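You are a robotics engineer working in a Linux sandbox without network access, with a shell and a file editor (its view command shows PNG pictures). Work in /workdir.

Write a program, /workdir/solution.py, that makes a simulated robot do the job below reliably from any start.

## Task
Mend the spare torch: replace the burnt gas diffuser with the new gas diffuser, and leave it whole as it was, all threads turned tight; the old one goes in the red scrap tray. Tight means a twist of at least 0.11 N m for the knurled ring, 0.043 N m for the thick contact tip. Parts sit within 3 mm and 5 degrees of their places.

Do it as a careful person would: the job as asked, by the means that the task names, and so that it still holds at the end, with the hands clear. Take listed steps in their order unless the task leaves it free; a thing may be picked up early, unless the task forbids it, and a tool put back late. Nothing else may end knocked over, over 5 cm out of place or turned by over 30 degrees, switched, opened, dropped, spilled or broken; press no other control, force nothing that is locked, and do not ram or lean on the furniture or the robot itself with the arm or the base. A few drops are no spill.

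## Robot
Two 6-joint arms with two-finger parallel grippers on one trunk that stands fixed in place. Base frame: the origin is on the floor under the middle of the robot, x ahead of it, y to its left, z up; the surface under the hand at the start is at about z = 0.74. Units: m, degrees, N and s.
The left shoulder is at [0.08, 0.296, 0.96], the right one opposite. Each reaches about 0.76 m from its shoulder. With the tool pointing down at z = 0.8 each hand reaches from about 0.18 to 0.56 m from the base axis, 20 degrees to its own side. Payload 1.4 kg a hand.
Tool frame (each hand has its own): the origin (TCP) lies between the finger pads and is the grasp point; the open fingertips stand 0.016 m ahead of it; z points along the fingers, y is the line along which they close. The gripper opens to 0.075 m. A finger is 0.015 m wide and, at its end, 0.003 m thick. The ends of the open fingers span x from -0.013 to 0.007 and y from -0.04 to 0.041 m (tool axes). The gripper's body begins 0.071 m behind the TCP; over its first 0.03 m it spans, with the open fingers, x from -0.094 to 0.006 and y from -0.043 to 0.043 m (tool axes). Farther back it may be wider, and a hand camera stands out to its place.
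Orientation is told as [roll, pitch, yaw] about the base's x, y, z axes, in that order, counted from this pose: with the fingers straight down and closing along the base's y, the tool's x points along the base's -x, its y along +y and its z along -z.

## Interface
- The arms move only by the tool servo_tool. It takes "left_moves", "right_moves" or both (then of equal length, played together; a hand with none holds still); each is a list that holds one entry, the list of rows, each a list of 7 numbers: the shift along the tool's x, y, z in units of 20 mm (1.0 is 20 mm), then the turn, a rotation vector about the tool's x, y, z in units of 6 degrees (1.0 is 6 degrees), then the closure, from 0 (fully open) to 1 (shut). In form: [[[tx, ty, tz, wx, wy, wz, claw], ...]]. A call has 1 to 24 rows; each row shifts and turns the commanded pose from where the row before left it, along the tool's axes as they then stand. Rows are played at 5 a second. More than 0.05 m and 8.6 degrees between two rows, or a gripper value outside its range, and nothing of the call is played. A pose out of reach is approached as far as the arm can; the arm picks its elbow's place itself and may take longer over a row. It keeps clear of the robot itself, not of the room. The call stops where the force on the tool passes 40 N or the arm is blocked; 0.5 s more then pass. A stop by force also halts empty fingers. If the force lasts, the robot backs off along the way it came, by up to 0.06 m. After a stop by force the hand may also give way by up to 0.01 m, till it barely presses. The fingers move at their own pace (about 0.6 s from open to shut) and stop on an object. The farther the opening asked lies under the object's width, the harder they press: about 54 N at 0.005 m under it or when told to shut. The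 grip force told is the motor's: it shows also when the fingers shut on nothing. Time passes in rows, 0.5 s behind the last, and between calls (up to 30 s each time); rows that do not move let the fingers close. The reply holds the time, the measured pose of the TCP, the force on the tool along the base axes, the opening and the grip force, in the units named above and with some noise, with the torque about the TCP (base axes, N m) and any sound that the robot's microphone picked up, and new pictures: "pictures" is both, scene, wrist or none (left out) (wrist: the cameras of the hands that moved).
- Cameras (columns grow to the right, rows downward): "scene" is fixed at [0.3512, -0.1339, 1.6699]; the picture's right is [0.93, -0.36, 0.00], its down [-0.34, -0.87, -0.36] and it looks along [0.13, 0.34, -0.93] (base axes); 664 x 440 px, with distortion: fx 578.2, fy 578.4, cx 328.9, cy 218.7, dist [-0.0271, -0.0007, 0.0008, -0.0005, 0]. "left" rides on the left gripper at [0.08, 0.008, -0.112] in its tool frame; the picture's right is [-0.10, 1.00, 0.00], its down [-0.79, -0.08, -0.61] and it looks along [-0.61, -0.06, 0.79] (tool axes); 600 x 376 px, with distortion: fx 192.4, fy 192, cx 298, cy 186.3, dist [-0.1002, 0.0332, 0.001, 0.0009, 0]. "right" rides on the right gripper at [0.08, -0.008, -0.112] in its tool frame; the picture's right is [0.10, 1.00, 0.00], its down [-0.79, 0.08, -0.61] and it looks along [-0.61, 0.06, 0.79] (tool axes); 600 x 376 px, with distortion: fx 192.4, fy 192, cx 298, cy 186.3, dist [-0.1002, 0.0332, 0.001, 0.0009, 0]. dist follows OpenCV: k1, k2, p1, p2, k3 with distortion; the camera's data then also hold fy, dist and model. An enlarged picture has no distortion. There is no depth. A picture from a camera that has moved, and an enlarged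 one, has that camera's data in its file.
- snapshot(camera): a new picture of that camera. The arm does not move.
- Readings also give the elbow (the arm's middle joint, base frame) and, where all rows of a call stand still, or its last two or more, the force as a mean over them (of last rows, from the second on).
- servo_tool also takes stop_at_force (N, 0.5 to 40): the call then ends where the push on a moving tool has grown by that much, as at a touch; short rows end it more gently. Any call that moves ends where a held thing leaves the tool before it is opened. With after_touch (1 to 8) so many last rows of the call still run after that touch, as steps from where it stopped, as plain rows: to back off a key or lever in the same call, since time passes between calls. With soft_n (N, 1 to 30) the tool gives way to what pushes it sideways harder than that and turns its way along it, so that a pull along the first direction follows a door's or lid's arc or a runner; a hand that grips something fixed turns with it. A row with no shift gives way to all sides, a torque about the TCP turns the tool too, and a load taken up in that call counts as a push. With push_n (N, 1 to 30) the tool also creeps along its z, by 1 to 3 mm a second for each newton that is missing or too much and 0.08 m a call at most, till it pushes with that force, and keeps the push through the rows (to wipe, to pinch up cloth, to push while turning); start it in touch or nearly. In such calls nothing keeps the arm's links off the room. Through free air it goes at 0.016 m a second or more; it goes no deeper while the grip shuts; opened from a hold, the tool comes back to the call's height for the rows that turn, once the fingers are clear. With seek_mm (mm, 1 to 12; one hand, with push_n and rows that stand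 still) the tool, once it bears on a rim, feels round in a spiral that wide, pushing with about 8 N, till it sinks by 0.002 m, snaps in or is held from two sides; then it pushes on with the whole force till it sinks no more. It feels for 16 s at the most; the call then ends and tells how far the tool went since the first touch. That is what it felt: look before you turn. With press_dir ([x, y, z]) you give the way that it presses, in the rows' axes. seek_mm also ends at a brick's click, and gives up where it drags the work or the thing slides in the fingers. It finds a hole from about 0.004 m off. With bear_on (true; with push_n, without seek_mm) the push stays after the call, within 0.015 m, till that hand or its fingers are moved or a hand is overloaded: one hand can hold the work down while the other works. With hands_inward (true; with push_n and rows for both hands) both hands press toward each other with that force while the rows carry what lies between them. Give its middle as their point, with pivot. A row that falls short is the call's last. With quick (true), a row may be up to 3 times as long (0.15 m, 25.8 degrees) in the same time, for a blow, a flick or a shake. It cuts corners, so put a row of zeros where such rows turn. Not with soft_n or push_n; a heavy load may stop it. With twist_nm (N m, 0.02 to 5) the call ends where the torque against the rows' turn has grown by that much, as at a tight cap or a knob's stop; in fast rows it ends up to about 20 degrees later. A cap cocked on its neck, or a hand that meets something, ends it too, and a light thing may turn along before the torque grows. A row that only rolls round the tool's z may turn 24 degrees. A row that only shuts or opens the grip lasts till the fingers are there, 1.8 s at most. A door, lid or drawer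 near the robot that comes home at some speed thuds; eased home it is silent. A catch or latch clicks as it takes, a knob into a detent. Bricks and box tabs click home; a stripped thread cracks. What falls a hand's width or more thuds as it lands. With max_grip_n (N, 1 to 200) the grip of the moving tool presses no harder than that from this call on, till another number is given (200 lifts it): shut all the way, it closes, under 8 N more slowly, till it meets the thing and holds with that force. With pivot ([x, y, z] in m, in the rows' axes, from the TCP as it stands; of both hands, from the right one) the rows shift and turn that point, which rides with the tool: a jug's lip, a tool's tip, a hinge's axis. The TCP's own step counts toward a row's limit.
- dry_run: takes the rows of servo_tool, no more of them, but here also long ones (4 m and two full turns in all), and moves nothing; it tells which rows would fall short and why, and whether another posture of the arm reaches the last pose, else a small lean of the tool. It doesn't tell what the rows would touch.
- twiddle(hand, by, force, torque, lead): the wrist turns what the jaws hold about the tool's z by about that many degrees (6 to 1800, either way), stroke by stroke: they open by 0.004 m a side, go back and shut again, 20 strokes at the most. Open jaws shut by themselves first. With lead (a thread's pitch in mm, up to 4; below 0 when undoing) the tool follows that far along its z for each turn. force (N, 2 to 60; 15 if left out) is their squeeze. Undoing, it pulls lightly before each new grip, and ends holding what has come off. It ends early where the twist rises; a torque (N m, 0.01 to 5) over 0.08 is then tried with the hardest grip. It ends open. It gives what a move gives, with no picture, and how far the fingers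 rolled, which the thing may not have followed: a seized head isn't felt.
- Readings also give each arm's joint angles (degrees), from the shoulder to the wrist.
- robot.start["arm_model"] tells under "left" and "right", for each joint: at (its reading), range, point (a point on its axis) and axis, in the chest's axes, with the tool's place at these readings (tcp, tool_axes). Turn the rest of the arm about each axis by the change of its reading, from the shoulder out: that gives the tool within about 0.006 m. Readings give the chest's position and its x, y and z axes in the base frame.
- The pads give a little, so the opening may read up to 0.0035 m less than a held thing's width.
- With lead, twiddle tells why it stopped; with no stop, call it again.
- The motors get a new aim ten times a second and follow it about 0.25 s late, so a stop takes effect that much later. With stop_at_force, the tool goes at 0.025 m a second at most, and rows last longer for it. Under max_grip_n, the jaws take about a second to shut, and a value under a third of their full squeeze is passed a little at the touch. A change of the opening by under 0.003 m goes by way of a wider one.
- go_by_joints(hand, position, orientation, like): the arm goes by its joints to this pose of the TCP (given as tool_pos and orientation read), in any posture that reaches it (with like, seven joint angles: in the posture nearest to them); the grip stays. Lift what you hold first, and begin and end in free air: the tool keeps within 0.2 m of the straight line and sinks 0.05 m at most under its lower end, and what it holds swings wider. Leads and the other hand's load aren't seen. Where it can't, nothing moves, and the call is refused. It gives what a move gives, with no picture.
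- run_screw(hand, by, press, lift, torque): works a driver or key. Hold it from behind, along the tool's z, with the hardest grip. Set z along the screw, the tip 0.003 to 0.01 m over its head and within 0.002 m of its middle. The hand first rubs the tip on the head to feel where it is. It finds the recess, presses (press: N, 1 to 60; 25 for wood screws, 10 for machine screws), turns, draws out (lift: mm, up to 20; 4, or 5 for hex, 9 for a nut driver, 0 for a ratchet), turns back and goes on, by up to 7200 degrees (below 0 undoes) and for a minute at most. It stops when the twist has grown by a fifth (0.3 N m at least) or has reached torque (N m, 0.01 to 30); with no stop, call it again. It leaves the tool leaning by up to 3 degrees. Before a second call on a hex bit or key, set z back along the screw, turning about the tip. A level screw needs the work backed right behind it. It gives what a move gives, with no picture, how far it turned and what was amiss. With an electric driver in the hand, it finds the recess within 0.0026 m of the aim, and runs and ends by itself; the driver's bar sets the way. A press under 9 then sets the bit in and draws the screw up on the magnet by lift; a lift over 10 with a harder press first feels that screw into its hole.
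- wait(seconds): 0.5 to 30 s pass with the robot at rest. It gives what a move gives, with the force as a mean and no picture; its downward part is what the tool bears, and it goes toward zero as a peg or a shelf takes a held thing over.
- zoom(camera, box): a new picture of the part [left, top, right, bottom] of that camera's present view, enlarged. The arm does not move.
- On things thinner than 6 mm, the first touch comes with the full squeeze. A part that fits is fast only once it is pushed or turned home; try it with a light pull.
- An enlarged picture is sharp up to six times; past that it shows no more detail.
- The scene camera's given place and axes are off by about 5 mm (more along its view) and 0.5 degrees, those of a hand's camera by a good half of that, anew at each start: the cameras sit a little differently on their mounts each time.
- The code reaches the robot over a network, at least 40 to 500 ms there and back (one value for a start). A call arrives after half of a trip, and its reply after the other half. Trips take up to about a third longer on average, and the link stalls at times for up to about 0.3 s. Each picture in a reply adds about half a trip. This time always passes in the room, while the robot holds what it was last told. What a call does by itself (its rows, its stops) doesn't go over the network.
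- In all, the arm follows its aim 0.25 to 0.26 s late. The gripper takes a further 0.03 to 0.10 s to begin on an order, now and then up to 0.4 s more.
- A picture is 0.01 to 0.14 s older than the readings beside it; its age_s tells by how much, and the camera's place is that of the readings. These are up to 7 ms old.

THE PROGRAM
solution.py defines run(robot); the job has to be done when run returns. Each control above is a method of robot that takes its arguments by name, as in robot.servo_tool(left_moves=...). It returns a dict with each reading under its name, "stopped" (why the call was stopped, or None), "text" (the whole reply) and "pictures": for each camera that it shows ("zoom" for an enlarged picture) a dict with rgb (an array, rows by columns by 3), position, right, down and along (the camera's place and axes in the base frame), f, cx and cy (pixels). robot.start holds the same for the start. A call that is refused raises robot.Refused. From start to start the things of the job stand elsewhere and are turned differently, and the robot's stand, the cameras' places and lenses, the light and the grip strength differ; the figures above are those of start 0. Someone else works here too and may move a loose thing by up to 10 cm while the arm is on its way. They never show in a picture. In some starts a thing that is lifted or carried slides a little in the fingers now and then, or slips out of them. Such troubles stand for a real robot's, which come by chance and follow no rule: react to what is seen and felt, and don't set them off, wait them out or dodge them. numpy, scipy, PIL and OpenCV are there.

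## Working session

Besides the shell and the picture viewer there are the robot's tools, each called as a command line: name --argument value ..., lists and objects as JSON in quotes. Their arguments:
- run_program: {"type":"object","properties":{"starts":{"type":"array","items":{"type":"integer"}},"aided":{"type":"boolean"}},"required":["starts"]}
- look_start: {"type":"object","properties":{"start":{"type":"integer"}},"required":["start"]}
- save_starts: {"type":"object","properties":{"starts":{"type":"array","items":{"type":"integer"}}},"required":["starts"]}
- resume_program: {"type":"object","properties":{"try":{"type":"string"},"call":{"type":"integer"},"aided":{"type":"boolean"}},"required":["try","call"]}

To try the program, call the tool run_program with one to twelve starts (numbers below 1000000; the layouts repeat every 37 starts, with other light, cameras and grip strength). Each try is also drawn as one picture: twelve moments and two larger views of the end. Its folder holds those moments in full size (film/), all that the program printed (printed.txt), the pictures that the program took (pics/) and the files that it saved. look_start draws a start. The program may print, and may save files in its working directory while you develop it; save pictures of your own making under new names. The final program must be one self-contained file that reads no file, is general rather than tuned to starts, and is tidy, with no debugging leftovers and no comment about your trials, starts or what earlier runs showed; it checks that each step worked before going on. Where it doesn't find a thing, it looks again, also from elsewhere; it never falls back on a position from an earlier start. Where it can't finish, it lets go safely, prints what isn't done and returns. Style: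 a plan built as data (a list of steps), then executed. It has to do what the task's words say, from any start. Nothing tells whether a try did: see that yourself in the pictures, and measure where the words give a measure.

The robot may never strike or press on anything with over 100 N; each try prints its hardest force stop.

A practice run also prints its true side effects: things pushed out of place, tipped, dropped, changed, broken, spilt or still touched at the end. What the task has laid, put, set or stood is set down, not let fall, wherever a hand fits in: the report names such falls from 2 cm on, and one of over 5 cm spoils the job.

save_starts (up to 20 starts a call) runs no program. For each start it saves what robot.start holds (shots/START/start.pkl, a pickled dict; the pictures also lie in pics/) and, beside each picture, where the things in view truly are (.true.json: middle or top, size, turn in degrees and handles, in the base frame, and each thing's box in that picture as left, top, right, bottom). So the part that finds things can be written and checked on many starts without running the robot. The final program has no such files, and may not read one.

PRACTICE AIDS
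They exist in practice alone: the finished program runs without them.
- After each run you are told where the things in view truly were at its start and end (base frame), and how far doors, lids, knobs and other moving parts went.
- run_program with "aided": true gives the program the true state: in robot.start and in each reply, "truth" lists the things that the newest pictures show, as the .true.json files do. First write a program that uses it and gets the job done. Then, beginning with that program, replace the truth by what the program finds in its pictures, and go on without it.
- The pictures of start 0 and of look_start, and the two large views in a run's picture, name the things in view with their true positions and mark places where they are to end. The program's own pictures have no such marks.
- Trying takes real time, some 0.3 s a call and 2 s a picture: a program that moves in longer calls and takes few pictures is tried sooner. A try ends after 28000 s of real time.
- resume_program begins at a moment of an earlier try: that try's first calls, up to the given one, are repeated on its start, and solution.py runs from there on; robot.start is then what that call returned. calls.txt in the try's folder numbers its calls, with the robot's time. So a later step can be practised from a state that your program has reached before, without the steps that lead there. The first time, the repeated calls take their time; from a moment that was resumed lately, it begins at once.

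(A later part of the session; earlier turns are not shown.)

```bash
cd /workdir; cat src/a_base.py src/b_view.py
```

```text
"""Mends the spare MIG torch: takes its front end apart, swaps the gas diffuser and rebuilds it.

Places are told in the bench frame: its origin lies on the board's top face under the torch's
stem, x points away from the robot and z up. Units are metres, degrees and newtons.
"""
import itertools
from collections import namedtuple

import cv2
import numpy as np
from scipy import ndimage
from scipy.spatial.transform import Rotation

UP = np.array([0.0, 0.0, 1.0])
MM = 1e-3


class Trouble(Exception):
    """A step did not work."""


# ---------------------------------------------------------------- geometry

def frame(rotation=np.eye(3), origin=(0, 0, 0)):
    out = np.eye(4)
    out[:3, :3], out[:3, 3] = rotation, origin
    return out


def rotation(vector):
    """Matrix of a rotation vector given in degrees."""
    return cv2.Rodrigues(np.radians(np.asarray(vector, float)))[0]


def rotation_vector(matrix):
    skew = (matrix - matrix.T)[[2, 0, 1], [1, 2, 0]] / 2
    sine = np.linalg.norm(skew)
    return skew / max(sine, 1e-15) * np.degrees(np.arctan2(sine, (np.trace(matrix) - 1) / 2))


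def pose(origin, yaw=0.0, pitch=0.0, roll=0.0):
    return frame(rotation([0, 0, yaw]) @ rotation([0, pitch, 0]) @ rotation([roll, 0, 0]), origin)


def angles(at):
    """Yaw, pitch and roll of a pose."""
    return np.degrees([np.arctan2(at[1, 0], at[0, 0]), -np.arcsin(np.clip(at[2, 0], -1, 1)),
                       np.arctan2(at[2, 1], at[2, 2])])


def inverse(at):
    return frame(at[:3, :3].T, -at[:3, :3].T @ at[:3, 3])


def carry(at, points):
    return np.asarray(points, float) @ at[:3, :3].T + at[:3, 3]


def shifted(at, by):
    return frame(at[:3, :3], at[:3, 3] + by)


def nudged(at, twist):
    """A pose shifted by twist[:3] and turned about its own origin by twist[3:6]."""
    return frame(rotation(twist[3:6]) @ at[:3, :3], at[:3, 3] + twist[:3])


def gap(start, goal):
    """The twist that nudges start onto goal."""
    return np.r_[goal[:3, 3] - start[:3, 3], rotation_vector(goal[:3, :3] @ start[:3, :3].T)]


def best(choices):
    """The choice whose first entry, its merit, is highest."""
    return max(choices, key=lambda choice: choice[0])


def unit(vectors):
    return vectors / (np.linalg.norm(vectors, axis=-1, keepdims=True) + 1e-12)


def slopes(function, at, step=1e-5):
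    """Jacobian of a function, by differences."""
    here = function(at)
    return np.stack([(function(at + step * e) - here) / step for e in np.eye(len(at))], -1)


# ---------------------------------------------------------------- pictures

class View:
    """A picture with its camera: `told` is the pose that came with it, `pose` that on the bench."""

    def __init__(self, picture):
        self.rgb = np.asarray(picture["rgb"], np.float32)
        self.size = np.array(self.rgb.shape[1::-1])
        self.focal = np.array([picture["f"], picture.get("fy", picture["f"])])
        self.centre = np.array([picture["cx"], picture["cy"]])
        self.dist = np.array(picture.get("dist", np.zeros(5)), float)
        u, _, vt = np.linalg.svd(np.array([picture[k] for k in ("right", "down", "along")]).T)
        self.told = frame(u @ vt, picture["position"])
        self.pose = self.told

    def project(self, points, camera=None):
        seen = carry(inverse(self.pose if camera is None else camera), points)
        x, y = np.moveaxis(np.clip(seen[..., :2] / np.maximum(seen[..., 2:], 1e-4), -4, 4), -1, 0)
        k1, k2, p1, p2, k3 = self.dist
        r = x * x + y * y
        gain = 1 + r * (k1 + r * (k2 + r * k3))
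        return np.stack([x * gain + 2 * p1 * x * y + p2 * (r + 2 * x * x),
                         y * gain + p1 * (r + 2 * y * y) + 2 * p2 * x * y], -1) * self.focal + self.centre

    def shows(self, pixels, margin=3):
        return ((pixels >= margin) & (pixels <= self.size - 1 - margin)).all(-1)

    def sample(self, pixels, image=None):
        grid = np.asarray(pixels, np.float32)
        return cv2.remap(self.rgb if image is None else image, grid[..., 0], grid[..., 1],
                         cv2.INTER_LINEAR, borderMode=cv2.BORDER_REPLICATE)

    def colours(self, grid):
        """The colours of a grid of points; black where they are out of view."""
        pixels = self.project(grid)
        return self.sample(pixels) * self.shows(pixels)[..., None]

    def normals(self, points, along, across):
        """Pixels of edge points, and the edges' normals there, on the side of `across`."""
        pixels = self.project(points)
        normal = unit((self.project(points + 1e-4 * along) - pixels)[:, ::-1] * [-1, 1])
        side = ((self.project(points + 1e-4 * across) - pixels) * normal).sum(1)
        return pixels, normal * np.where(side < 0, -1, 1)[:, None]

    def profiles(self, pixels, normal, reach):
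        """Colours along the normals in steps of half a pixel: offsets, colours, whether in view."""
        offsets = np.arange(-reach, reach + 0.01, 0.5)
        line = pixels[:, None] + offsets[:, None] * normal[:, None]
        aside = (normal[:, ::-1] * [-1, 1])[:, None]
        return offsets, sum(self.sample(line + k * aside) for k in (-1, 0, 1)) / 3, self.shows(line)


def level_grid(area, height, cell):
    xs, ys = (np.arange(low, high + cell / 2, cell) for low, high in (area[:2], area[2:]))
    return np.stack(np.meshgrid(xs, ys, [height], indexing="ij"), -1)[:, :, 0]


def hue(colours):
    """Log ratios red to green and green to blue, which shadows hardly change."""
    return -np.diff(np.log(np.maximum(colours, 0) + 8), axis=-1)


def likeness(colours, wanted):
    """How near colours come to a hue, from 0 to 1."""
    return np.exp(-(((hue(colours) - wanted) / [0.17, 0.2]) ** 2).sum(-1) / 2)


def best_peaks(offsets, slope, score):
    """Per profile, the offset of the best-scoring peak of the slope, and its score."""
    peak = (slope >= np.roll(slope, 1, 1)) & (slope > np.roll(slope, -1, 1))
    score = np.where(peak, score, 0)
    k = score.argmax(1).clip(1, len(offsets) - 2)
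    a, b, c = (slope[np.arange(len(k)), k + d] for d in (-1, 0, 1))
    return offsets[k] + np.clip(0.25 * (a - c) / np.minimum(a - 2 * b + c, -1e-6), -0.5, 0.5), score.max(1)


def fit_edges(pixels_of, values, spread, found, normal, weight, scale):
    """Robust fit of model edges to found ones, under a prior of zero mean and covariance `spread`.

    Returns the values, their covariance and the misses in pixels."""
    prior = np.linalg.inv(spread)
    for soften in (2.0, 1.4, 1.0, 1.0):
        miss = ((found - pixels_of(values)) * normal).sum(1)
        lever = slopes(lambda v: (pixels_of(v) * normal).sum(1), values)
        trust = weight / (1 + (miss / (scale * soften)) ** 2) ** 2
        covariance = np.linalg.inv(lever.T @ (lever * trust[:, None]) + prior)
        values = values + covariance @ (lever.T @ (trust * miss) - prior @ values)
    return values, covariance, ((found - pixels_of(values)) * normal).sum(1)


# ---------------------------------------------------------------- the board and the torch's plate

BOARD = (-0.052, 0.188, -0.31, 0.31)
PLATE = (-0.0445, 0.0647, -0.0697, 0.0697)
PLATE_TOP = 0.0118
TABLE = -0.01
BEVEL = 0.0008
WOOD, RED, GREY, BLUE = (0.15, 0.32), (0.72, 0.03), (0.02, 0.02), (-0.16, -0.15)


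def inside(area, points):
    x, y = points[..., 0], points[..., 1]
    return (area[0] < x) & (x < area[1]) & (area[2] < y) & (y < area[3])


def floor_under(points):
    floor = np.array(points, float)
    floor[..., 2] = np.select([inside(PLATE, floor), inside(BOARD, floor)], [PLATE_TOP, 0.0], TABLE)
    return floor


def outline(eye):
    """Points on the edges of board and plate, with the way to the wood, and what each one is."""
    rows = []
    for on_plate, (x0, x1, y0, y1), counts in ((0, BOARD, (80, 30)), (1, PLATE, (36, 28))):
        sides = (((x0, y0), (x0, y1), (-1, 0), counts[0]), ((x1, y0), (x1, y1), (1, 0), counts[0]),
                 ((x0, y0), (x1, y0), (0, -1), counts[1]), ((x0, y1), (x1, y1), (0, 1), counts[1]))
        for start, end, outward, count in sides:
            faces_eye = np.dot(outward, eye[:2] - start) > 0
            z = on_plate * (0.0006 if faces_eye else PLATE_TOP) - BEVEL
            to_wood = np.multiply(outward, 1 if on_plate else -1)
            rows += [(*xy, z, *to_wood, 0, on_plate, faces_eye) for xy in np.linspace(start, end, count + 2)[1:-1]]
    rows = np.array(rows)
    return rows[:, :3], rows[:, 3:6], rows[:, 6] > 0, rows[:, 7] > 0


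def wood_hue(view):
    """Hue of the board in this picture."""
    colours = view.colours(level_grid(BOARD, 0.0, 0.01))
    colours = colours[likeness(colours, WOOD) > 0.4]
    if len(colours) < 20:
        return WOOD
    return np.median(hue(colours[colours[:, 1] >= np.median(colours[:, 1])]), 0)


def fit_outline(view, plate, spread, reaches, values=np.zeros(9)):
    """Fits camera and plate to the edges of the wood; sets view.pose.

    The nine values are a twist of the camera and a change of the plate's x, y and yaw.
    Returns them, their covariance and how many edge points fit on the board and on the plate."""
    camera = view.pose
    for reach in reaches:
        view.pose = nudged(camera, values)
        wood = wood_hue(view)
        model, to_wood, on_plate, faces_eye = outline(view.pose[:3, 3])

        def points_of(v):
            x, y, yaw = plate + v[6:]
            return np.where(on_plate[:, None], carry(pose([x, y, 0], yaw), model), model)

        pixels, normal = view.normals(points_of(values), np.cross(to_wood, UP), to_wood)
        offsets, colours, shown = view.profiles(pixels, normal, reach + 4)
        slope = 2 * ndimage.gaussian_filter1d(colours[..., 0], 1.4, axis=1, order=1)
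        colours = ndimage.uniform_filter1d(colours, 3, axis=1)
        like_wood = likeness(colours, wood)
        drop = np.roll(colours[..., 0], 4, 1) / (np.roll(colours[..., 0], -4, 1) + 1)
        ends = np.where((faces_eye & ~on_plate)[:, None], drop < 0.75,
                        (np.roll(like_wood, 6, 1) < 0.4) | ((drop < 0.55) & ~faces_eye[:, None]))
        good = shown & ends & (np.roll(like_wood, -6, 1) > 0.5) & (slope > 3) & (abs(offsets) <= reach)
        offset, score = best_peaks(offsets, slope, good * np.minimum(slope, 15) / (1 + 2 * (offsets / reach) ** 2))
        weight = (score > 0) * np.where(faces_eye & on_plate, 0.05, 1.0)
        values, covariance, miss = fit_edges(lambda v: view.project(points_of(v), nudged(camera, v)), values, spread,
                                             pixels + offset[:, None] * normal, normal, weight, max(0.6, reach / 4))
    view.pose = nudged(camera, values)
    return values, covariance, np.bincount(on_plate[(score > 0) & (abs(miss) < 0.7)], minlength=2)


# ---------------------------------------------------------------- the fingers

FINGER = MM * np.array([(6.22, 12.23, -23.5), (5.79, 7.71, -11.59), (5.77, 3.05, 14.96), (6.47, 1.91, 15.12),
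                        (4.99, 0.11, 15.8), (-5.26, 0.11, 15.68), (-18.88, 0.1, 0.61)])


def fit_fingers(view, mount, opening):
    """The camera's true pose in the tool frame, from the fingers' outline against the wood."""
    model = np.vstack([np.c_[np.linspace(a, b, n + 2)[1:-1], np.tile(unit(b - a), (n, 1))]
                       for a, b, n in zip(FINGER, FINGER[1:], (6, 10, 1, 2, 6, 8))])
    points = np.vstack([(model[:, :3] + [0, opening / 2, 0]) * [1, side, 1] for side in (-1, 1)])
    along = np.vstack([model[:, 3:] * [1, side, 1] * side for side in (-1, 1)])
    spread = np.diag([0.005] * 3 + [0.25] * 3) ** 2

    def edges(values):
        view.pose = nudged(mount, values)
        return view.normals(points, along, np.cross(points - view.pose[:3, 3], along))

    def contrast(values):
        pixels, normal = edges(values)
        inner, outer = view.sample(np.array([pixels - 4 * normal, pixels + 4 * normal]))[..., 0]
        return np.log((outer + 8) / (inner + 8)).clip(-1, 1).sum()

    steps = np.arange(-0.010, 0.0101, 0.0008)
    values = max((np.r_[mount[:3, :3] @ shift, 0, 0, 0]
                  for shift in itertools.product(steps, steps, (-0.008, -0.004, 0, 0.004, 0.008))), key=contrast)
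    for reach in (10, 5, 3):
        pixels, normal = edges(values)
        offsets, colours, shown = view.profiles(pixels, normal, reach)
        slope = 2 * ndimage.gaussian_filter1d(colours[..., 0], 1.5, axis=1, order=1)
        offset, score = best_peaks(offsets, slope, slope * shown * (slope > 8))
        values, _, miss = fit_edges(lambda v: view.project(points, nudged(mount, v)), values, spread,
                                    pixels + offset[:, None] * normal, normal, 2.0 * (score > 0), reach / 2.5)
    if ((score > 0) & (abs(miss) < 1.2)).sum() < 34:
        raise Trouble("the fingers do not show clearly in the hand's camera")
    return nudged(mount, values)
```

```bash
cd /workdir; cat src/c_parts.py
```

```text
# ---------------------------------------------------------------- round parts

class Part:
    """A round part of the torch, with lengths given in mm.

    section: radius and height of its corners; tint: its hue; seat: the height of its foot on the torch;
    hold, width, force: how high above its foot, how wide and how hard it is gripped;
    ledges: the heights where it can catch on its way down the stem, each with the play there;
    turns, twist: the length of its thread and the torque (N m) to which it is tightened."""

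    def __init__(self, name, section, tint, seat, hold, width, force, ledges=((91, 0.7),), turns=0, twist=0.0):
        self.name, self.tint, self.force, self.turns, self.twist = name, tint, force, turns, twist
        self.profile, self.ledges = MM * np.array(section), MM * np.array(ledges)
        self.seat, self.hold, self.width = MM * seat, MM * hold, MM * width
        self.radius, self.height = self.profile.max(0)


STEM_TOP = 0.091
PITCH = 0.001
SLEEVE = [(6.1, 0), (10.1, 0), (10.35, 0.4), (10.35, 21.7), (6.1, 22), (5.4, 21.2), (5.4, 1.4), (6.1, 0)]
NOZZLE = Part("nozzle", [(12.5, 0), (14.3, 0), (14.3, 18), (14, 56), (11, 86), (9, 86), (12.5, 0)],
              tint=(0.47, 0.3), seat=38, hold=30, width=28, force=40,
              ledges=[(121, 2.5), (87, 1.5), (75, 1.0), (53, 0.7)])
TIP = Part("contact tip", [(0, 0), (1.4, 0), (3, 3), (3, 8), (6, 8.2), (6, 29), (3.4, 37.6), (0.6, 38), (0, 38)],
           tint=(0.55, 0.3), seat=83, hold=13, width=12, force=30, turns=4, twist=0.085)
RING = Part("knurled ring", [(5.9, 0), (8.7, 0), (9.1, 0.6), (9.1, 11), (8.5, 12), (6.2, 12), (5.5, 11.1), (5.5, 1.4),
                             (5.9, 0)], tint=(0.2, 0.5), seat=75, hold=4.5, width=17.5, force=42, turns=3, twist=0.165)
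BURNT = Part("burnt diffuser", SLEEVE, tint=(0.22, 0.12), seat=53, hold=6, width=20.7, force=22)
NEW = Part("new diffuser", SLEEVE, tint=(0.02, 0.03), seat=53, hold=6, width=20.7, force=22)


def solid_edges(profile, eye, spacing=0.0012):
    """The visible rims and outline of a body turned from a profile of (radius, height) pairs.

    Returns points and the edges' directions there."""
    bearing, far = np.arctan2(eye[1], eye[0]), np.hypot(*eye[:2])
    points, along = [], []
    for (r0, z0), (r1, z1) in zip(profile, profile[1:]):
        turns = bearing + np.linspace(0, 2 * np.pi, int(2 * np.pi * r0 / spacing), endpoint=False)
        points += [(r0 * np.cos(a), r0 * np.sin(a), z0) for a in turns]
        along += [(-np.sin(a), np.cos(a), 0) for a in turns]
        touch = (r0 + (r1 - r0) * (eye[2] - z0) / (z1 - z0)) / far if z1 - z0 > 2 * spacing else 1
        for a in bearing + np.array([-1, 1]) * np.arccos(touch) if abs(touch) < 1 else ():
            ends = np.array([(r * np.cos(a), r * np.sin(a), z) for r, z in ((r0, z0), (r1, z1))])
            line = np.linspace(*ends, int((z1 - z0) / spacing) + 1)[1:-1]
            points += list(line)
            along += [unit(ends[1] - ends[0])] * len(line)
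    points, along = np.array(points), np.array(along)
    seen = ~pierces(profile, points, unit(eye - points))
    return points[seen], along[seen]


def pierces(profile, points, ways):
    """Whether rays from points run through the body."""
    cell, low = 0.0001, profile[:, 1].min() - 0.001
    section = np.zeros((int(np.ptp(profile[:, 1]) / cell) + 20, int(profile[:, 0].max() / cell) + 10), np.uint8)
    section = cv2.erode(cv2.fillPoly(section, [np.int32(np.round((profile - [0, low]) / cell))], 1), np.ones((3, 3)))
    rays = points[:, None] + ways[:, None] * np.geomspace(0.0008, 0.1, 50)[:, None]
    rows = np.round((rays[..., 2] - low) / cell).astype(int).clip(0, len(section) - 1)
    columns = np.round(np.hypot(rays[..., 0], rays[..., 1]) / cell).astype(int).clip(0, section.shape[1] - 1)
    return section[rows, columns].any(1)


def twists(x=(0,), y=(0,), z=(0,), pitch=(0,), yaw=(0,)):
    """All combinations of some shifts and turns."""
    return np.array(list(itertools.product(x, y, z, (0,), pitch, yaw)), float)


def span(reach, step):
    return step * np.arange(-(reach // step), reach // step + 1)


def shown_edges(view, profile, at):
    """The edges of a round part that face a camera: points in the part's frame, pixels and normals."""
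    eye = view.pose[:3, 3]
    model, along = solid_edges(profile, carry(inverse(at), eye))
    points, along = carry(at, model), along @ at[:3, :3].T
    return (model, *view.normals(points, along, np.cross(points - eye, along)))


def likeliest(view, profile, guess, starts, blur=1.0, mask=None):
    """The one of some twists of a guess that lays a part's edges on the strongest ones, after their strength.

    With a mask, edges count only as far as the mask fills them."""
    tones = np.sqrt(cv2.GaussianBlur(view.rgb, (0, 0), blur) + 4)
    model, _, normal = shown_edges(view, profile, guess)
    strengths = []
    for some in np.array_split(starts, len(starts) // 1000 + 1):
        turns = Rotation.from_rotvec(np.radians(some[:, 3:])).as_matrix() @ guess[:3, :3]
        pixels = view.project(model @ turns.transpose(0, 2, 1) + (guess[:3, 3] + some[:, :3])[:, None])
        step = view.sample(pixels + 2 * blur * normal, tones) - view.sample(pixels - 2 * blur * normal, tones)
        strength = np.tanh(np.linalg.norm(step, axis=-1) / 1.5).mean(1)
        strengths += list(strength if mask is None else strength * filling(view, pixels, mask) ** 2)
    return max(strengths), starts[np.argmax(strengths)]


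def filling(view, outlines, mask):
    """The mean of a mask just within each of some outlines."""
    inner = 0.82 * outlines + 0.18 * outlines.mean(1, keepdims=True)
    return (view.sample(inner, mask) * view.shows(inner)).mean(1)


def colour_mask(view, part):
    """How far each pixel goes with a part's hue rather than with that of board, tray, plate or table."""
    own, *others = (likeness(cv2.blur(view.rgb, (3, 3)), tint) for tint in (part.tint, WOOD, RED, GREY, BLUE))
    return np.float32(np.minimum(own / (np.max(others, 0) + 0.01), 1))


def fit_solid(view, profile, guess, sizes, starts):
    """Fits a round part to the edges in a picture, beginning at the likeliest of some twists of a guess.

    `sizes` tells how large the twist may be. Returns the share of the edges that fit, and the pose."""
    values, spread = likeliest(view, profile, guess, starts)[1], np.diag(sizes) ** 2
    for reach in (8, 4, 3):
        model, pixels, normal = shown_edges(view, profile, nudged(guess, values))
        offsets, colours, shown = view.profiles(pixels, normal, reach + 3)
        slope = 2 * np.linalg.norm(ndimage.gaussian_filter1d(np.sqrt(colours + 4), 2.0, axis=1, order=1), axis=-1)
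        good = shown & (slope > 0.12) & (abs(offsets) <= reach)
        offset, score = best_peaks(offsets, slope, good * np.tanh(slope / 0.6) / (1 + 2 * (offsets / reach) ** 2))
        values, _, miss = fit_edges(lambda v: view.project(carry(nudged(guess, v), model)), values, spread,
                                    pixels + offset[:, None] * normal, normal, 0.3 * score, max(1.2, reach / 3))
    return np.mean((score > 0) & (abs(miss) < 1.5)), nudged(guess, values)


def fit_standing(view, part, place, reach, rise=0.0001):
    starts = twists(span(reach, 0.0007), span(reach, 0.0007), span(2 * rise, 0.0007))
    return fit_solid(view, part.profile, frame(origin=place), [reach, reach, rise, 0.1, 0.1, 0.01], starts)


def fits_lying(view, part, place, reach):
    """The likeliest fits, by edges and colour, of a part that lies with its middle within `reach` of a place."""
    profile, step = part.profile - [0, part.height / 2], max(part.height / 30, 0.0009)
    blur = 0.6 * step * view.focal[0] / np.linalg.norm(view.pose[:3, 3] - place)
    starts, mask, rough = twists(span(reach, step), span(reach, step)), colour_mask(view, part), []
    for yaw in range(0, 360, 10):
        guess = pose(place + part.radius * UP, yaw, 90)
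        strength, twist = likeliest(view, profile, guess, starts, blur, mask)
        rough.append((strength, nudged(guess, twist)))
    starts = twists(span(1.4 * step, step / 3), span(1.4 * step, step / 3), yaw=span(6, 1.5))
    for _, guess in sorted(rough, key=lambda found: -found[0])[:10]:
        share, middle = fit_solid(view, profile, guess, [0.005, 0.005, 0.005, 8, 8, 8], starts)
        yield share * filling(view, shown_edges(view, profile, middle)[1][None], mask)[0], middle


def mistaken(view, part, middle):
    """Whether what shows around a point is the other diffuser."""
    across = span(0.61 * part.radius, 0.3 * part.radius)
    colours = view.sample(view.project(middle + twists(across, across)[None, :, :3]))
    return part is (BURNT if np.median(colours, (0, 1)).min() > 72 else NEW)


# ---------------------------------------------------------------- cameras

Block = namedtuple("Block", "x y half_x half_y top yaw", defaults=[0.0])

WORK_AREA = (-0.27, 0.2, -0.4, 0.4)


def peaks(grid, score, apart, count):
    """The points of a grid where a score is highest, so many cells apart."""
    rows, columns = np.nonzero((score == ndimage.maximum_filter(score, 2 * apart + 1)) & (score > 0))
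    order = np.argsort(-score[rows, columns])[:count]
    return grid[rows[order], columns[order]]


def find_tray(view):
    """The red tray as a block, if the picture shows it."""
    grid = level_grid(WORK_AREA, 0.016, 0.002)
    red = ndimage.binary_opening(likeness(view.colours(grid), RED) > 0.4, np.ones((3, 3)))
    for middle in peaks(grid, ndimage.gaussian_filter(red * 1.0, 18) - 0.25, 20, 1):
        points = grid[red & (np.linalg.norm(grid - middle, axis=-1) < 0.085)]
        (x, y), size, yaw = cv2.minAreaRect(np.float32(points[:, :2] / MM))
        if 70 < min(size) and max(size) < 140:
            return Block(x * MM, y * MM, *np.where(np.equal(size, max(size)), 0.056, 0.046), 0.028, yaw)
    return None


def holds_scrap(view, tray):
    """Whether something dark, of a diffuser's size, shows within the tray."""
    x, y = tray.half_x - 0.009, tray.half_y - 0.009
    colours = view.colours(carry(pose([tray.x, tray.y, 0], tray.yaw), level_grid((-x, x, -y, y), 0.016, 0.001)))
    dark = (hue(colours)[..., 0] < 0.5) & (colours[..., 0] < 0.75 * np.median(colours[..., 0]))
    return ndimage.binary_opening(dark, np.ones((5, 5))).sum() > 80


def likely_places(view, part, heights, before=None):
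    """Where a part's colour, at some heights, stands out from what is around it or from an earlier view."""
    floor, scores = floor_under(level_grid(WORK_AREA, 0.0, 0.0015)), []
    for height in heights:
        colours = view.colours(floor + height * UP)
        if before is None:
            paleness = np.uint8(colours.min(-1))
            odd = (paleness * 1.0 - cv2.medianBlur(paleness, 61)) * (1 - inside(PLATE, floor) / 2 if part is NEW else -1)
        else:
            odd = abs(colours - before.colours(floor + height * UP)).max(-1)
        score = np.maximum(odd - 15, 0) * likeness(colours, part.tint) * colours.any(-1)
        scores.append(ndimage.gaussian_filter(score, part.radius / 0.002))
    return list(peaks(floor, np.prod(scores, 0) - 1, 12, 5))


class Camera:
    """One of the robot's cameras; `eye` is its pose on the bench."""

    eye = np.eye(4)

    def __init__(self, robot, name):
        self.robot, self.name, self.gains = robot, name, np.ones(3, np.float32)
        self.lens = View(robot.start["pictures"][name])

    def picture(self, box):
        """An enlarged picture of a part of the view, given in shares of it."""
        box = (np.reshape(box, (2, 2)) * self.lens.size).ravel()
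        view = View(self.robot.zoom(camera=self.name, box=[int(round(v)) for v in box])["pictures"]["zoom"])
        view.pose, view.rgb = self.eye, view.rgb * self.gains
        return view

    def balance(self, view, wood):
        """Takes the colour cast out of a view and all later ones, going by the hue that the wood has in it."""
        red, blue = np.subtract(WOOD, wood)
        change = np.exp([red, 0, -blue], dtype=np.float32)
        self.gains, view.rgb = self.gains * change, view.rgb * change

    def picture_of(self, points):
        pixels = self.lens.project(points, self.eye).reshape(-1, 2) / self.lens.size
        half = np.clip(np.ptp(pixels, axis=0).max() / 2, 1 / 12, 0.5)
        middle = np.clip((pixels.min(0) + pixels.max(0)) / 2, half, 1 - half)
        return self.picture(np.r_[middle - half, middle + half])

    def closeup(self, point, size):
        return self.picture_of(point + size * np.vstack([np.eye(3), -np.eye(3)]))

    def spot(self, part, place, reach, rise=0.0001, least=0.42):
        """Where a standing part's foot is, if it shows within `reach` of a place and `rise` of its height."""
        view = self.closeup(place + UP * part.height / 2, part.height / 2 + 0.012 + reach)
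        share, at = fit_standing(view, part, place, reach, rise)
        self.note("spot", self.name, part.name, place * 1e3, np.r_[at[:3, 3] * 1e3, angles(at)[1:]], share)  # dev
        return at[:3, 3] if share > least and not mistaken(view, part, at[:3, 3] + UP * part.height / 2) else None

    def make_out(self, part, place):
        """The pose of a part's middle, if it stands or lies near a place."""
        view = self.closeup(place + UP * part.height / 3, 0.8 * part.height + 0.016)
        share, foot = fit_standing(view, part, place, part.radius + 0.004)
        share, at = best([(share, shifted(foot, UP * part.height / 2)),
                          *fits_lying(view, part, place, part.height / 2 + 0.003)])
        self.note("make_out", self.name, part.name, place * 1e3, at[:3, 3] * 1e3, at[:3, 2], share)  # dev
        return at if share > 0.52 and not mistaken(view, part, at[:3, 3]) else None


def match(view, outer, weights, area, yaws, wood=WOOD):
    """How well a pattern of weights over an outer area can meet the wood in a view, and at which level pose."""
    model = level_grid(outer, 0.0, 0.004)
    pattern, matches = np.float32(weights(model)), []
    for yaw in yaws:
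        grid = carry(pose([0, 0, 0], yaw), level_grid(area, 0.0, 0.004))
        fit = cv2.matchTemplate(np.float32(likeness(view.colours(grid), wood)), pattern, cv2.TM_CCOEFF)
        best = np.unravel_index(fit.argmax(), fit.shape)
        matches.append((fit[best] / (pattern.var() * pattern.size), pose(grid[best], yaw) @ pose(-model[0, 0])))
    return best(matches)


class Overview(Camera):
    """The fixed camera, which finds the board and with it the bench frame."""

    def __init__(self, robot):
        super().__init__(robot, "scene")
        level = pose([0, 0, 0.74 - TABLE])
        view = self.picture((0, 0, 1, 1))
        view.pose = inverse(level) @ view.told
        matches = [(*match(view, np.add(BOARD, (-0.03, 0.03) * 2), lambda at: inside(BOARD, at) & ~inside(PLATE, at),
                           (0.05, 1.0, -0.9, 0.9), range(-40, 41, 2), wood), wood)
                   for wood in WOOD + np.outer((-0.26, -0.13, 0, 0.13), (1, 0.7))]
        fit, board, wood = best(matches)
        if fit < 0.35:
            raise Trouble("the board is not to be seen")
        self.bench = level @ board
        view.pose = inverse(self.bench) @ view.told
        self.balance(view, wood)
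        self.balance(view, wood_hue(view))
        values, _, counts = fit_outline(view, np.zeros(3), np.diag([0.01] * 3 + [0.7] * 3 + [0.002, 0.002, 1]) ** 2, (6, 3, 2))
        self.note("overview", fit, self.bench[:3, 3], angles(self.bench), counts, values)  # dev
        self.eye = view.pose
        self.first_view = self.whole_view()

    def whole_view(self):
        return self.picture_of(level_grid(WORK_AREA, 0.0, 0.01))

    def find_plate(self, view):
        """The x, y and yaw of the torch's plate on the board."""
        _, at = match(view, np.add(PLATE, (-0.012, 0.012) * 2), lambda at: ~inside(PLATE, at),
                      (-0.12, 0.18, -0.19, 0.19), range(-45, 46, 3))
        plate = np.r_[at[:2, 3], angles(at)[0]]
        values, _, counts = fit_outline(view, plate, np.diag([0.003] * 3 + [0.1] * 3 + [0.006, 0.006, 3]) ** 2, (9, 5, 3, 2))
        self.note("plate", plate * [1e3, 1e3, 1], (plate + values[6:]) * [1e3, 1e3, 1], counts)  # dev
        self.eye = view.pose
        return plate + values[6:]
```

```bash
cd /workdir; cat src/d_arm.py
```

```text
# ---------------------------------------------------------------- the arm

JOINTS = [0, 1, 3, 4, 5, 6]
SHOULDER, ELBOW, WRIST, ROLL = 1, 2, 3, 5
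FULL_OPENING = 0.075

# The hand frame sits between the fingertips, with z pointing at the wrist's pitch joint. Upright,
# the hand can spin a part about z while the stiff-running shoulder and elbow stand still.
HAND = frame(rotation([0, 180 + 9.9, 0]), [0.001, 0, 0.016])

STIFFNESS = np.radians([80, 80, 80, 5, 5, 5])           # N m for each degree of lag
GIVE = np.array([0.34, 0.06, 0.03, 0.05, 0.14, 0.07])   # share of a lag that the gears add to it
DRAG = np.array([0.55, 1.6, 0.8, 1.1, 1.0, 0.85])       # usual lag by friction
LEAN = np.array([0.0, -0.25, -0.2, 0.0, 0.0, 0.0])      # usual lag by weight
DELAY = np.array([0.03, 0.03, 0.03, 0.08, 0.14, 0.2])   # seconds that a joint trails its aim
JUMP = np.array([0.35, 0.55, 0.55, 0.9, 0.7, 0.6])      # a joint that breaks loose goes this far
SCATTER = np.array([0.1, 0.16, 0.2, 0.1, 0.08, 0.15])   # and stops at least this far off

# The errors of the arm's readings: joint offsets, sag, passing joint errors, the twist of the
# bench frame, and the plate's x, y and yaw on the board.
OFFSET, SAG, PASSING, BENCH, PLATE_AT = slice(0, 6), slice(6, 12), slice(12, 18), slice(18, 24), slice(24, 27)
ERROR_MEAN = np.r_[np.zeros(6), 0, 1.5, 0, 4, 10, 0, np.zeros(6), 0, 0, 0.005, 0, -1, 0, np.zeros(3)]
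ERROR_SIZE = np.r_[0.7, 1, 1, 2, 2, 4, 0.01, 1.5, 1.5, 3, 3, 0.5, 0.06, 0.04, 0.04, 0.1, 0.1, 0.1,
                   0.012, 0.012, 0.005, 0.4, 0.6, 0.7, 0.002, 0.002, 1]

WIDE = (70 / 600, 0.0, 530 / 600, 288 / 376)
FINGERTIPS = (215 / 600, 120 / 376, 385 / 600, 226 / 376)


def read_tool(reply, side):
    roll, pitch, yaw = reply[side + "_orientation"]
    return pose(reply[side + "_tool_pos"], yaw, pitch, roll) @ np.diag([-1.0, 1, -1, 1])


class Chain:
    """An arm's nominal kinematics in the base frame."""

    def __init__(self, start, side):
        model = start["arm_model"][side]
        self.home, self.limits, self.points, self.axes = (
            np.array(model[key], float)[JOINTS] for key in ("at", "range", "point", "axis"))
        self.chest = frame(np.array(start["chest axes"]).T, start["chest position"])
        u, _, vt = np.linalg.svd(np.array(model["tool_axes"]).T)
        self.tip = frame(u @ vt, model["tcp"])

    def forward(self, joints):
        """The tool's pose, and each joint's axis and a point on it."""
        at, axes, points = self.chest, [], []
        for axis, point, by in zip(self.axes, self.points, joints - self.home):
            axes.append(at[:3, :3] @ axis)
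            points.append(carry(at, point))
            turn = rotation(axis * by)
            at = at @ frame(turn, point - turn @ point)
        return at @ self.tip, np.array(axes), np.array(points)

    def levers(self, joints, point=(0, 0, 0)):
        """The twist of a point of the tool for one degree of each joint."""
        tool, axes, points = self.forward(joints)
        return np.c_[np.radians(np.cross(axes, carry(tool, point) - points)), axes].T

    def joints_for(self, tool, joints):
        for _ in range(8):
            lever = self.levers(joints) * [[300]] * np.array([[1]] * 3 + [[1 / 300]] * 3)
            miss = gap(self.forward(joints)[0], tool) * [300, 300, 300, 1, 1, 1]
            joints = joints + np.linalg.solve(lever.T @ lever + 1e-5 * np.eye(6), lever.T @ miss).clip(-20, 20)
        return joints


class Friction:
    """Learns how far each joint comes to rest behind its aim, by angle and direction."""

    def __init__(self):
        self.stops = [[] for _ in JOINTS]

    def note(self, joint, angle, direction, lag):
        surprise = np.clip(lag - LEAN[joint] - direction * DRAG[joint], -1.5, 1.5)
        self.stops[joint] = self.stops[joint][-79:] + [(angle, direction, surprise)]

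    def lag(self, joints, directions):
        """Expected lags for rows of joint angles; direction 0 is the middle of the dead band."""
        joints, directions = np.atleast_2d(joints), np.atleast_2d(directions)
        lags = LEAN + directions * DRAG
        for j, stops in enumerate(self.stops):
            if stops:
                angle, direction, surprise = np.array(stops).T

                def likeness(a, d):
                    near = np.exp(-((a[:, None] - angle) / 4) ** 2 / 2)
                    return 0.04 + 0.04 * near + d[:, None] * direction * (0.06 + 0.01 * near)

                noise = np.diag(0.004 + 0.001 * np.arange(len(stops))[::-1])
                lags[:, j] += likeness(joints[:, j], directions[:, j]) @ np.linalg.solve(
                    likeness(angle, direction) + noise, surprise)
        return np.where(directions, lags, lags.clip(LEAN - 0.4, LEAN + 0.4))


class Arm(Camera):
    """One soft arm, steered by its joints and placed by what its camera sees of the board."""

    def __init__(self, robot, side):
        super().__init__(robot, side)
        self.chain, self.friction = Chain(robot.start, side), Friction()
        self.limits = self.chain.limits + [[3, -3], [3, -3], [20, -3], [2, -2], [3, -3], [4, -4]]
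        self.errors, self.doubt = ERROR_MEAN.copy(), np.diag(ERROR_SIZE ** 2)
        self.told_mount = self.mount = inverse(read_tool(robot.start, side)) @ self.lens.told
        self.aim = self.joints = self.last_seen = self.chain.home
        self.base, self.reply, self.claw = np.eye(4), robot.start, 0.0
        self.calibrated = self.sees_plate = False

    # -- where the hand is

    def tool_at(self, joints, errors=None):
        errors = self.errors if errors is None else errors
        weight = -np.degrees(self.chain.levers(joints, (-0.03, 0, -0.12))[2])
        true = joints + errors[OFFSET] + errors[SAG] * weight + errors[PASSING]
        return nudged(np.eye(4), errors[BENCH]) @ self.base @ self.chain.forward(true)[0]

    def hand_at(self, joints):
        return self.tool_at(joints) @ HAND

    def levers(self, joints):
        lever = self.chain.levers(joints, HAND[:3, 3])
        return np.vstack([self.base[:3, :3] @ lever[:3], self.base[:3, :3] @ lever[3:]])

    @property
    def hand(self):
        return self.hand_at(self.joints)

    @property
    def eye(self):
        return self.tool_at(self.joints) @ self.mount

    @property
    def shoulder(self):
        return carry(self.base @ self.chain.chest, self.chain.points[0])

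    @property
    def opening(self):
        return self.reply[self.name + "_gripper_width"]

    @property
    def plate(self):
        return self.errors[PLATE_AT]

    def heading(self, place):
        """The yaw that points from the shoulder at a place; there the wrist's roll is centred."""
        x, y = (place - self.shoulder)[:2]
        return np.degrees(np.arctan2(y, x)) + self.errors[ROLL]

    def solve(self, goal, joints=None, free=range(6)):
        """Joint angles for a pose of the hand, and how far they miss it (mm and degrees together)."""
        joints, free = np.array(self.joints if joints is None else joints), list(free)
        scale = np.array([1e3, 1e3, 1e3, 0.5, 0.5, 0.5])
        for _ in range(30):
            miss = gap(self.hand_at(joints), goal) * scale
            lever = self.levers(joints)[:, free] * scale[:, None]
            before = joints.copy()
            step = np.linalg.solve(lever.T @ lever + 1e-3 * np.eye(len(free)), lever.T @ miss)
            joints[free] += step / max(1, abs(step).max() / 20)
            joints = joints.clip(*self.limits.T)
            if abs(joints - before).max() < 0.01:
                break
        return joints, np.linalg.norm(gap(self.hand_at(joints), goal) * scale)

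    # -- talking to the robot

    def hear(self, reply):
        """Takes in a reply: the joints are a blend of their own readings and the tool's."""
        self.reply = reply
        read = np.array(reply[self.name + "_joint angles"])[JOINTS]
        scale = np.array([1e4, 1e4, 1e4, 30, 30, 30])
        lever = self.chain.levers(read) * scale[:, None]
        miss = gap(self.chain.forward(read)[0], read_tool(reply, self.name)) * scale
        read = read + np.linalg.solve(lever.T @ lever + 900 * np.eye(6), lever.T @ miss)
        self.joints = read - GIVE * np.clip(self.aim - read, -1.2 * DRAG, 1.2 * DRAG)

    def jump(self, tool):
        """Sends the tool to a pose in the base frame, which also makes its aim known exactly."""
        yaw, pitch, roll = angles(tool @ np.diag([-1.0, 1, -1, 1]))
        reply = self.robot.go_by_joints(hand=self.name, position=tool[:3, 3].tolist(),
                                        orientation=[float(roll), float(pitch), float(yaw)],
                                        like=self.reply[self.name + "_joint angles"])
        self.aim = self.chain.joints_for(tool, np.array(reply[self.name + "_joint angles"])[JOINTS])
        self.hear(reply)

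    def slack(self):
        """The middle of each joint's dead band: aimed there, the hand pushes on nothing."""
        return self.joints + self.friction.lag(self.joints, np.zeros(6))[0]

    def reset_aim(self):
        self.jump(self.chain.forward(self.slack())[0])

    def play(self, aims, **options):
        """Plays a list of aims for the joints, five a second."""
        aims = [aim for a, b in zip([self.aim, *aims], aims) for aim in np.linspace(a, b, int(abs(b - a).sum() / 24) + 2)[1:]]
        rows, at = [], self.chain.forward(self.aim)[0]
        for aim in aims:
            goal = self.chain.forward(aim)[0]
            twist = gap(np.eye(4), inverse(at) @ goal)
            rows.append([*twist[:3] / 0.02, *twist[3:] / 6, self.claw])
            at = goal
        for first in range(0, len(rows), 24):
            part = np.array(rows[first:first + 24]).round(9)
            quick = np.linalg.norm(part[:, :3], axis=1).max() > 2.45 or np.linalg.norm(part[:, 3:6], axis=1).max() > 1.4
            reply = self.robot.servo_tool(**{self.name + "_moves": [part.tolist()]}, **options,
                                          **({"quick": True} if quick else {}))
            self.aim = np.array(aims[first + len(part) - 1])
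            self.hear(reply)
            if reply["stopped"] or "out of reach" in reply["text"]:
                short = abs(self.aim - self.joints).max() > 5
                self.reset_aim()
                if reply["stopped"] or short:
                    raise Trouble("a move ended early (%s)" % (reply["stopped"] or "out of reach"))

    def open(self, width):
        self.claw = 1 - width / FULL_OPENING
        self.play([self.aim])

    def shut(self, force):
        self.claw = 1.0
        self.play([self.aim] * 3, max_grip_n=force)

    # -- moving

    def rest(self):
        self.play([self.slack()])

    def follow(self, path, free=True, hold=2, extra=0.0):
        """Leads the joints along a path, with each aim set ahead by what friction and delay will take."""
        path = np.array(path)
        steps = np.diff(np.vstack([self.joints, path]), axis=0)
        directions, way, turned_at = np.zeros_like(path), np.zeros(6), self.joints.copy()
        for k, joints in enumerate(path):
            ahead = path[min(k + 1, len(path) - 1)]
            onward = np.where((ahead - joints) * steps[k] > 0, ahead, joints)
            way = np.where(abs(onward - turned_at) > 0.35 * JUMP, np.sign(onward - turned_at), way)
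            turned_at = np.where((joints - turned_at) * way > 0, joints, turned_at)
            directions[k] = way
        times = 0.2 * np.arange(len(path))
        early = np.transpose([np.interp(times + delay, times, joint) for delay, joint in zip(DELAY, path.T)])
        aims = early + self.friction.lag(path, directions) + extra
        self.play([*aims, *[aims[-1]] * hold])
        last_run = (steps * np.cumprod((directions == way)[::-1], axis=0)[::-1]).sum(0)
        for j in np.flatnonzero(free & (way * last_run > 0.9 * JUMP)):
            self.friction.note(j, self.joints[j], way[j], self.aim[j] - self.joints[j])

    def line(self, goal, joints=None, stride=0.02, swing=8.0, free=range(6)):
        """A path of joint angles that takes the hand straight to a pose, and its worst miss."""
        joints = self.joints if joints is None else joints
        start, end = (np.r_[at[:3, 3], angles(at)] for at in (self.hand_at(joints), goal))
        length = max(np.linalg.norm((end - start)[:3]) / stride, np.linalg.norm((end - start)[3:]) / swing)
        pace = np.r_[0.5, np.ones(int(length)), 0.5, 0.2] if length > 0.5 else np.ones(2)
        path, worst = [], 0.0
        for share in np.cumsum(pace) / pace.sum():
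            values = start + share * (end - start)
            joints, miss = self.solve(pose(values[:3], *values[3:]), joints, free)
            path.append(joints)
            worst = max(worst, miss)
        return path, worst

    def move(self, *goals, stride=0.02, swing=8.0, free=True):
        path = []
        for goal in goals:
            leg, miss = self.line(goal, path[-1] if path else None, stride, swing)
            if miss > 4:
                raise Trouble("a place is out of the %s arm's reach" % self.name)
            path += leg
        self.follow(path, free)

    def settle(self, goal, within=(0.6, 0.6, 0.8), tilt=1.0, point=(0, 0, 0), slant=(0, 0), tries=6):
        """Brings a point of the hand to where the goal pose has it, within so many mm along x, y, z.

        Joints stick and then jump, but stop at a repeatable lag. So only the few that are needed
        move, and one that has little to go first backs off. `slant` is how far the goal lies aside
        for each unit of height above it. Returns whether it got there."""
        spot = frame(origin=point)
        scale = np.diag(1 / np.r_[np.multiply(within, MM), tilt, tilt, 3.0])
        scale[:2, 2] = -np.diag(scale)[:2] * slant
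        scatter = SCATTER
        for attempt in range(tries + 1):
            miss = scale @ gap(self.hand @ spot, goal @ spot)
            if abs(miss).max() < 1 or attempt == tries:
                return abs(miss).max() < 1
            lever = self.levers(self.joints)
            lever[:3] += np.radians(np.cross(lever[3:].T, self.hand[:3, :3] @ point)).T
            lever = scale @ lever
            choices = []
            for used in itertools.product((0, 1), repeat=6):
                part = lever * used
                step = np.linalg.solve(part.T @ part + 0.02 * np.eye(6), part.T @ miss)
                left = miss - lever @ step
                cost = (left ** 2 + left ** 4).sum() + 0.2 * ((part * scatter) ** 2).sum() + 0.03 * sum(used)
                choices.append((cost + 100 * (abs(left).max() > 0.9), step))
            step = min(choices, key=lambda choice: choice[0])[1]
            short = (abs(step) > 1e-6) & (abs(step) < JUMP)
            away = np.where(np.isin(range(6), (SHOULDER, ELBOW)), np.sign(lever[2]), -np.sign(step))
            back = self.joints + short * (away * 1.2 * JUMP + step * (away * step > 0))
            end = self.joints + step
            to_go = np.linspace(1, 0, int(abs(step).max()) + 4)[1:, None] ** 2
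            self.follow([back] * (4 * short.any()) + list(end + to_go * (back - end)))
            self.note("settle", miss, step, self.joints - end)  # dev
            scatter = np.maximum(scatter, 0.7 * abs(self.joints - end))
            scale *= 0.96

    # -- looking

    def find_mount(self):
        self.mount = fit_fingers(self.picture(FINGERTIPS), self.told_mount, self.opening)

    def expect(self, plate):
        """Takes another camera's word for the plate's place, and allows for a board that has shifted."""
        self.errors[PLATE_AT] = plate
        self.doubt[PLATE_AT, :] = self.doubt[:, PLATE_AT] = 0
        self.doubt[PLATE_AT, PLATE_AT] = np.diag(ERROR_SIZE[PLATE_AT]) ** 2
        self.doubt[BENCH, BENCH] += np.diag([0.002, 0.002, 0, 0, 0, 0.5]) ** 2

    def locate(self):
        """Looks at the board and corrects the errors of the readings, as a Kalman filter does."""
        keep = np.ones(len(self.errors))
        keep[PASSING] = 0.8 * np.exp(-abs(self.joints - self.last_seen).sum() / 40)
        self.errors = self.errors * keep
        self.doubt = self.doubt * np.outer(keep, keep) + np.diag((1 - keep ** 2) * ERROR_SIZE ** 2)
        self.doubt[PLATE_AT, PLATE_AT] += np.diag([0.00015, 0.00015, 0.15]) ** 2
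        self.last_seen = self.joints
        view = self.picture(WIDE)
        camera = view.pose
        effect = slopes(lambda e: np.r_[gap(camera, self.tool_at(self.joints, e) @ self.mount), e[PLATE_AT]],
                        self.errors)
        spread = effect @ self.doubt @ effect.T
        sizes, ways = np.linalg.eigh(spread[3:6, 3:6])
        vague = np.sqrt(sizes[-1])
        starts = [np.zeros(3)] if vague < 1.5 else [
            ways @ (np.sqrt(sizes) * k) for k in itertools.product((-1, 0, 1), (-1, 0, 1), (-2, -1, 0, 1, 2))]
        fits = []
        for start in starts:
            view.pose = camera
            values = spread[:, 3:6] @ np.linalg.solve(spread[3:6, 3:6], start)
            fits.append(fit_outline(view, self.plate, spread, (20, 12, 6, 3, 2)[0 if vague > 0.5 else 2:], values))
        view.pose = camera
        values, covariance, counts = fit_outline(view, self.plate, spread, (3, 2), max(fits, key=lambda f: f[2].sum())[0])
        self.note("locate", counts, values * np.r_[[1e3] * 3, 1, 1, 1, 1e3, 1e3, 1], self.plate * [1e3, 1e3, 1])  # dev
        self.sees_plate = counts[1] > 22
        if not self.calibrated and counts.sum() < 45:
            raise Trouble("the board's edges do not show in the hand's camera")
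        if counts.sum() < 20:
            view.pose = camera
            return view
        gain = self.doubt @ effect.T @ np.linalg.inv(spread)
        self.errors = self.errors + gain @ values
        self.doubt = self.doubt - gain @ (spread - covariance) @ gain.T
        for _ in range(2):
            left = gap(self.tool_at(self.joints) @ self.mount, view.pose)
            self.errors = self.errors + gain @ np.r_[left, 0, 0, 0]
        return view
```

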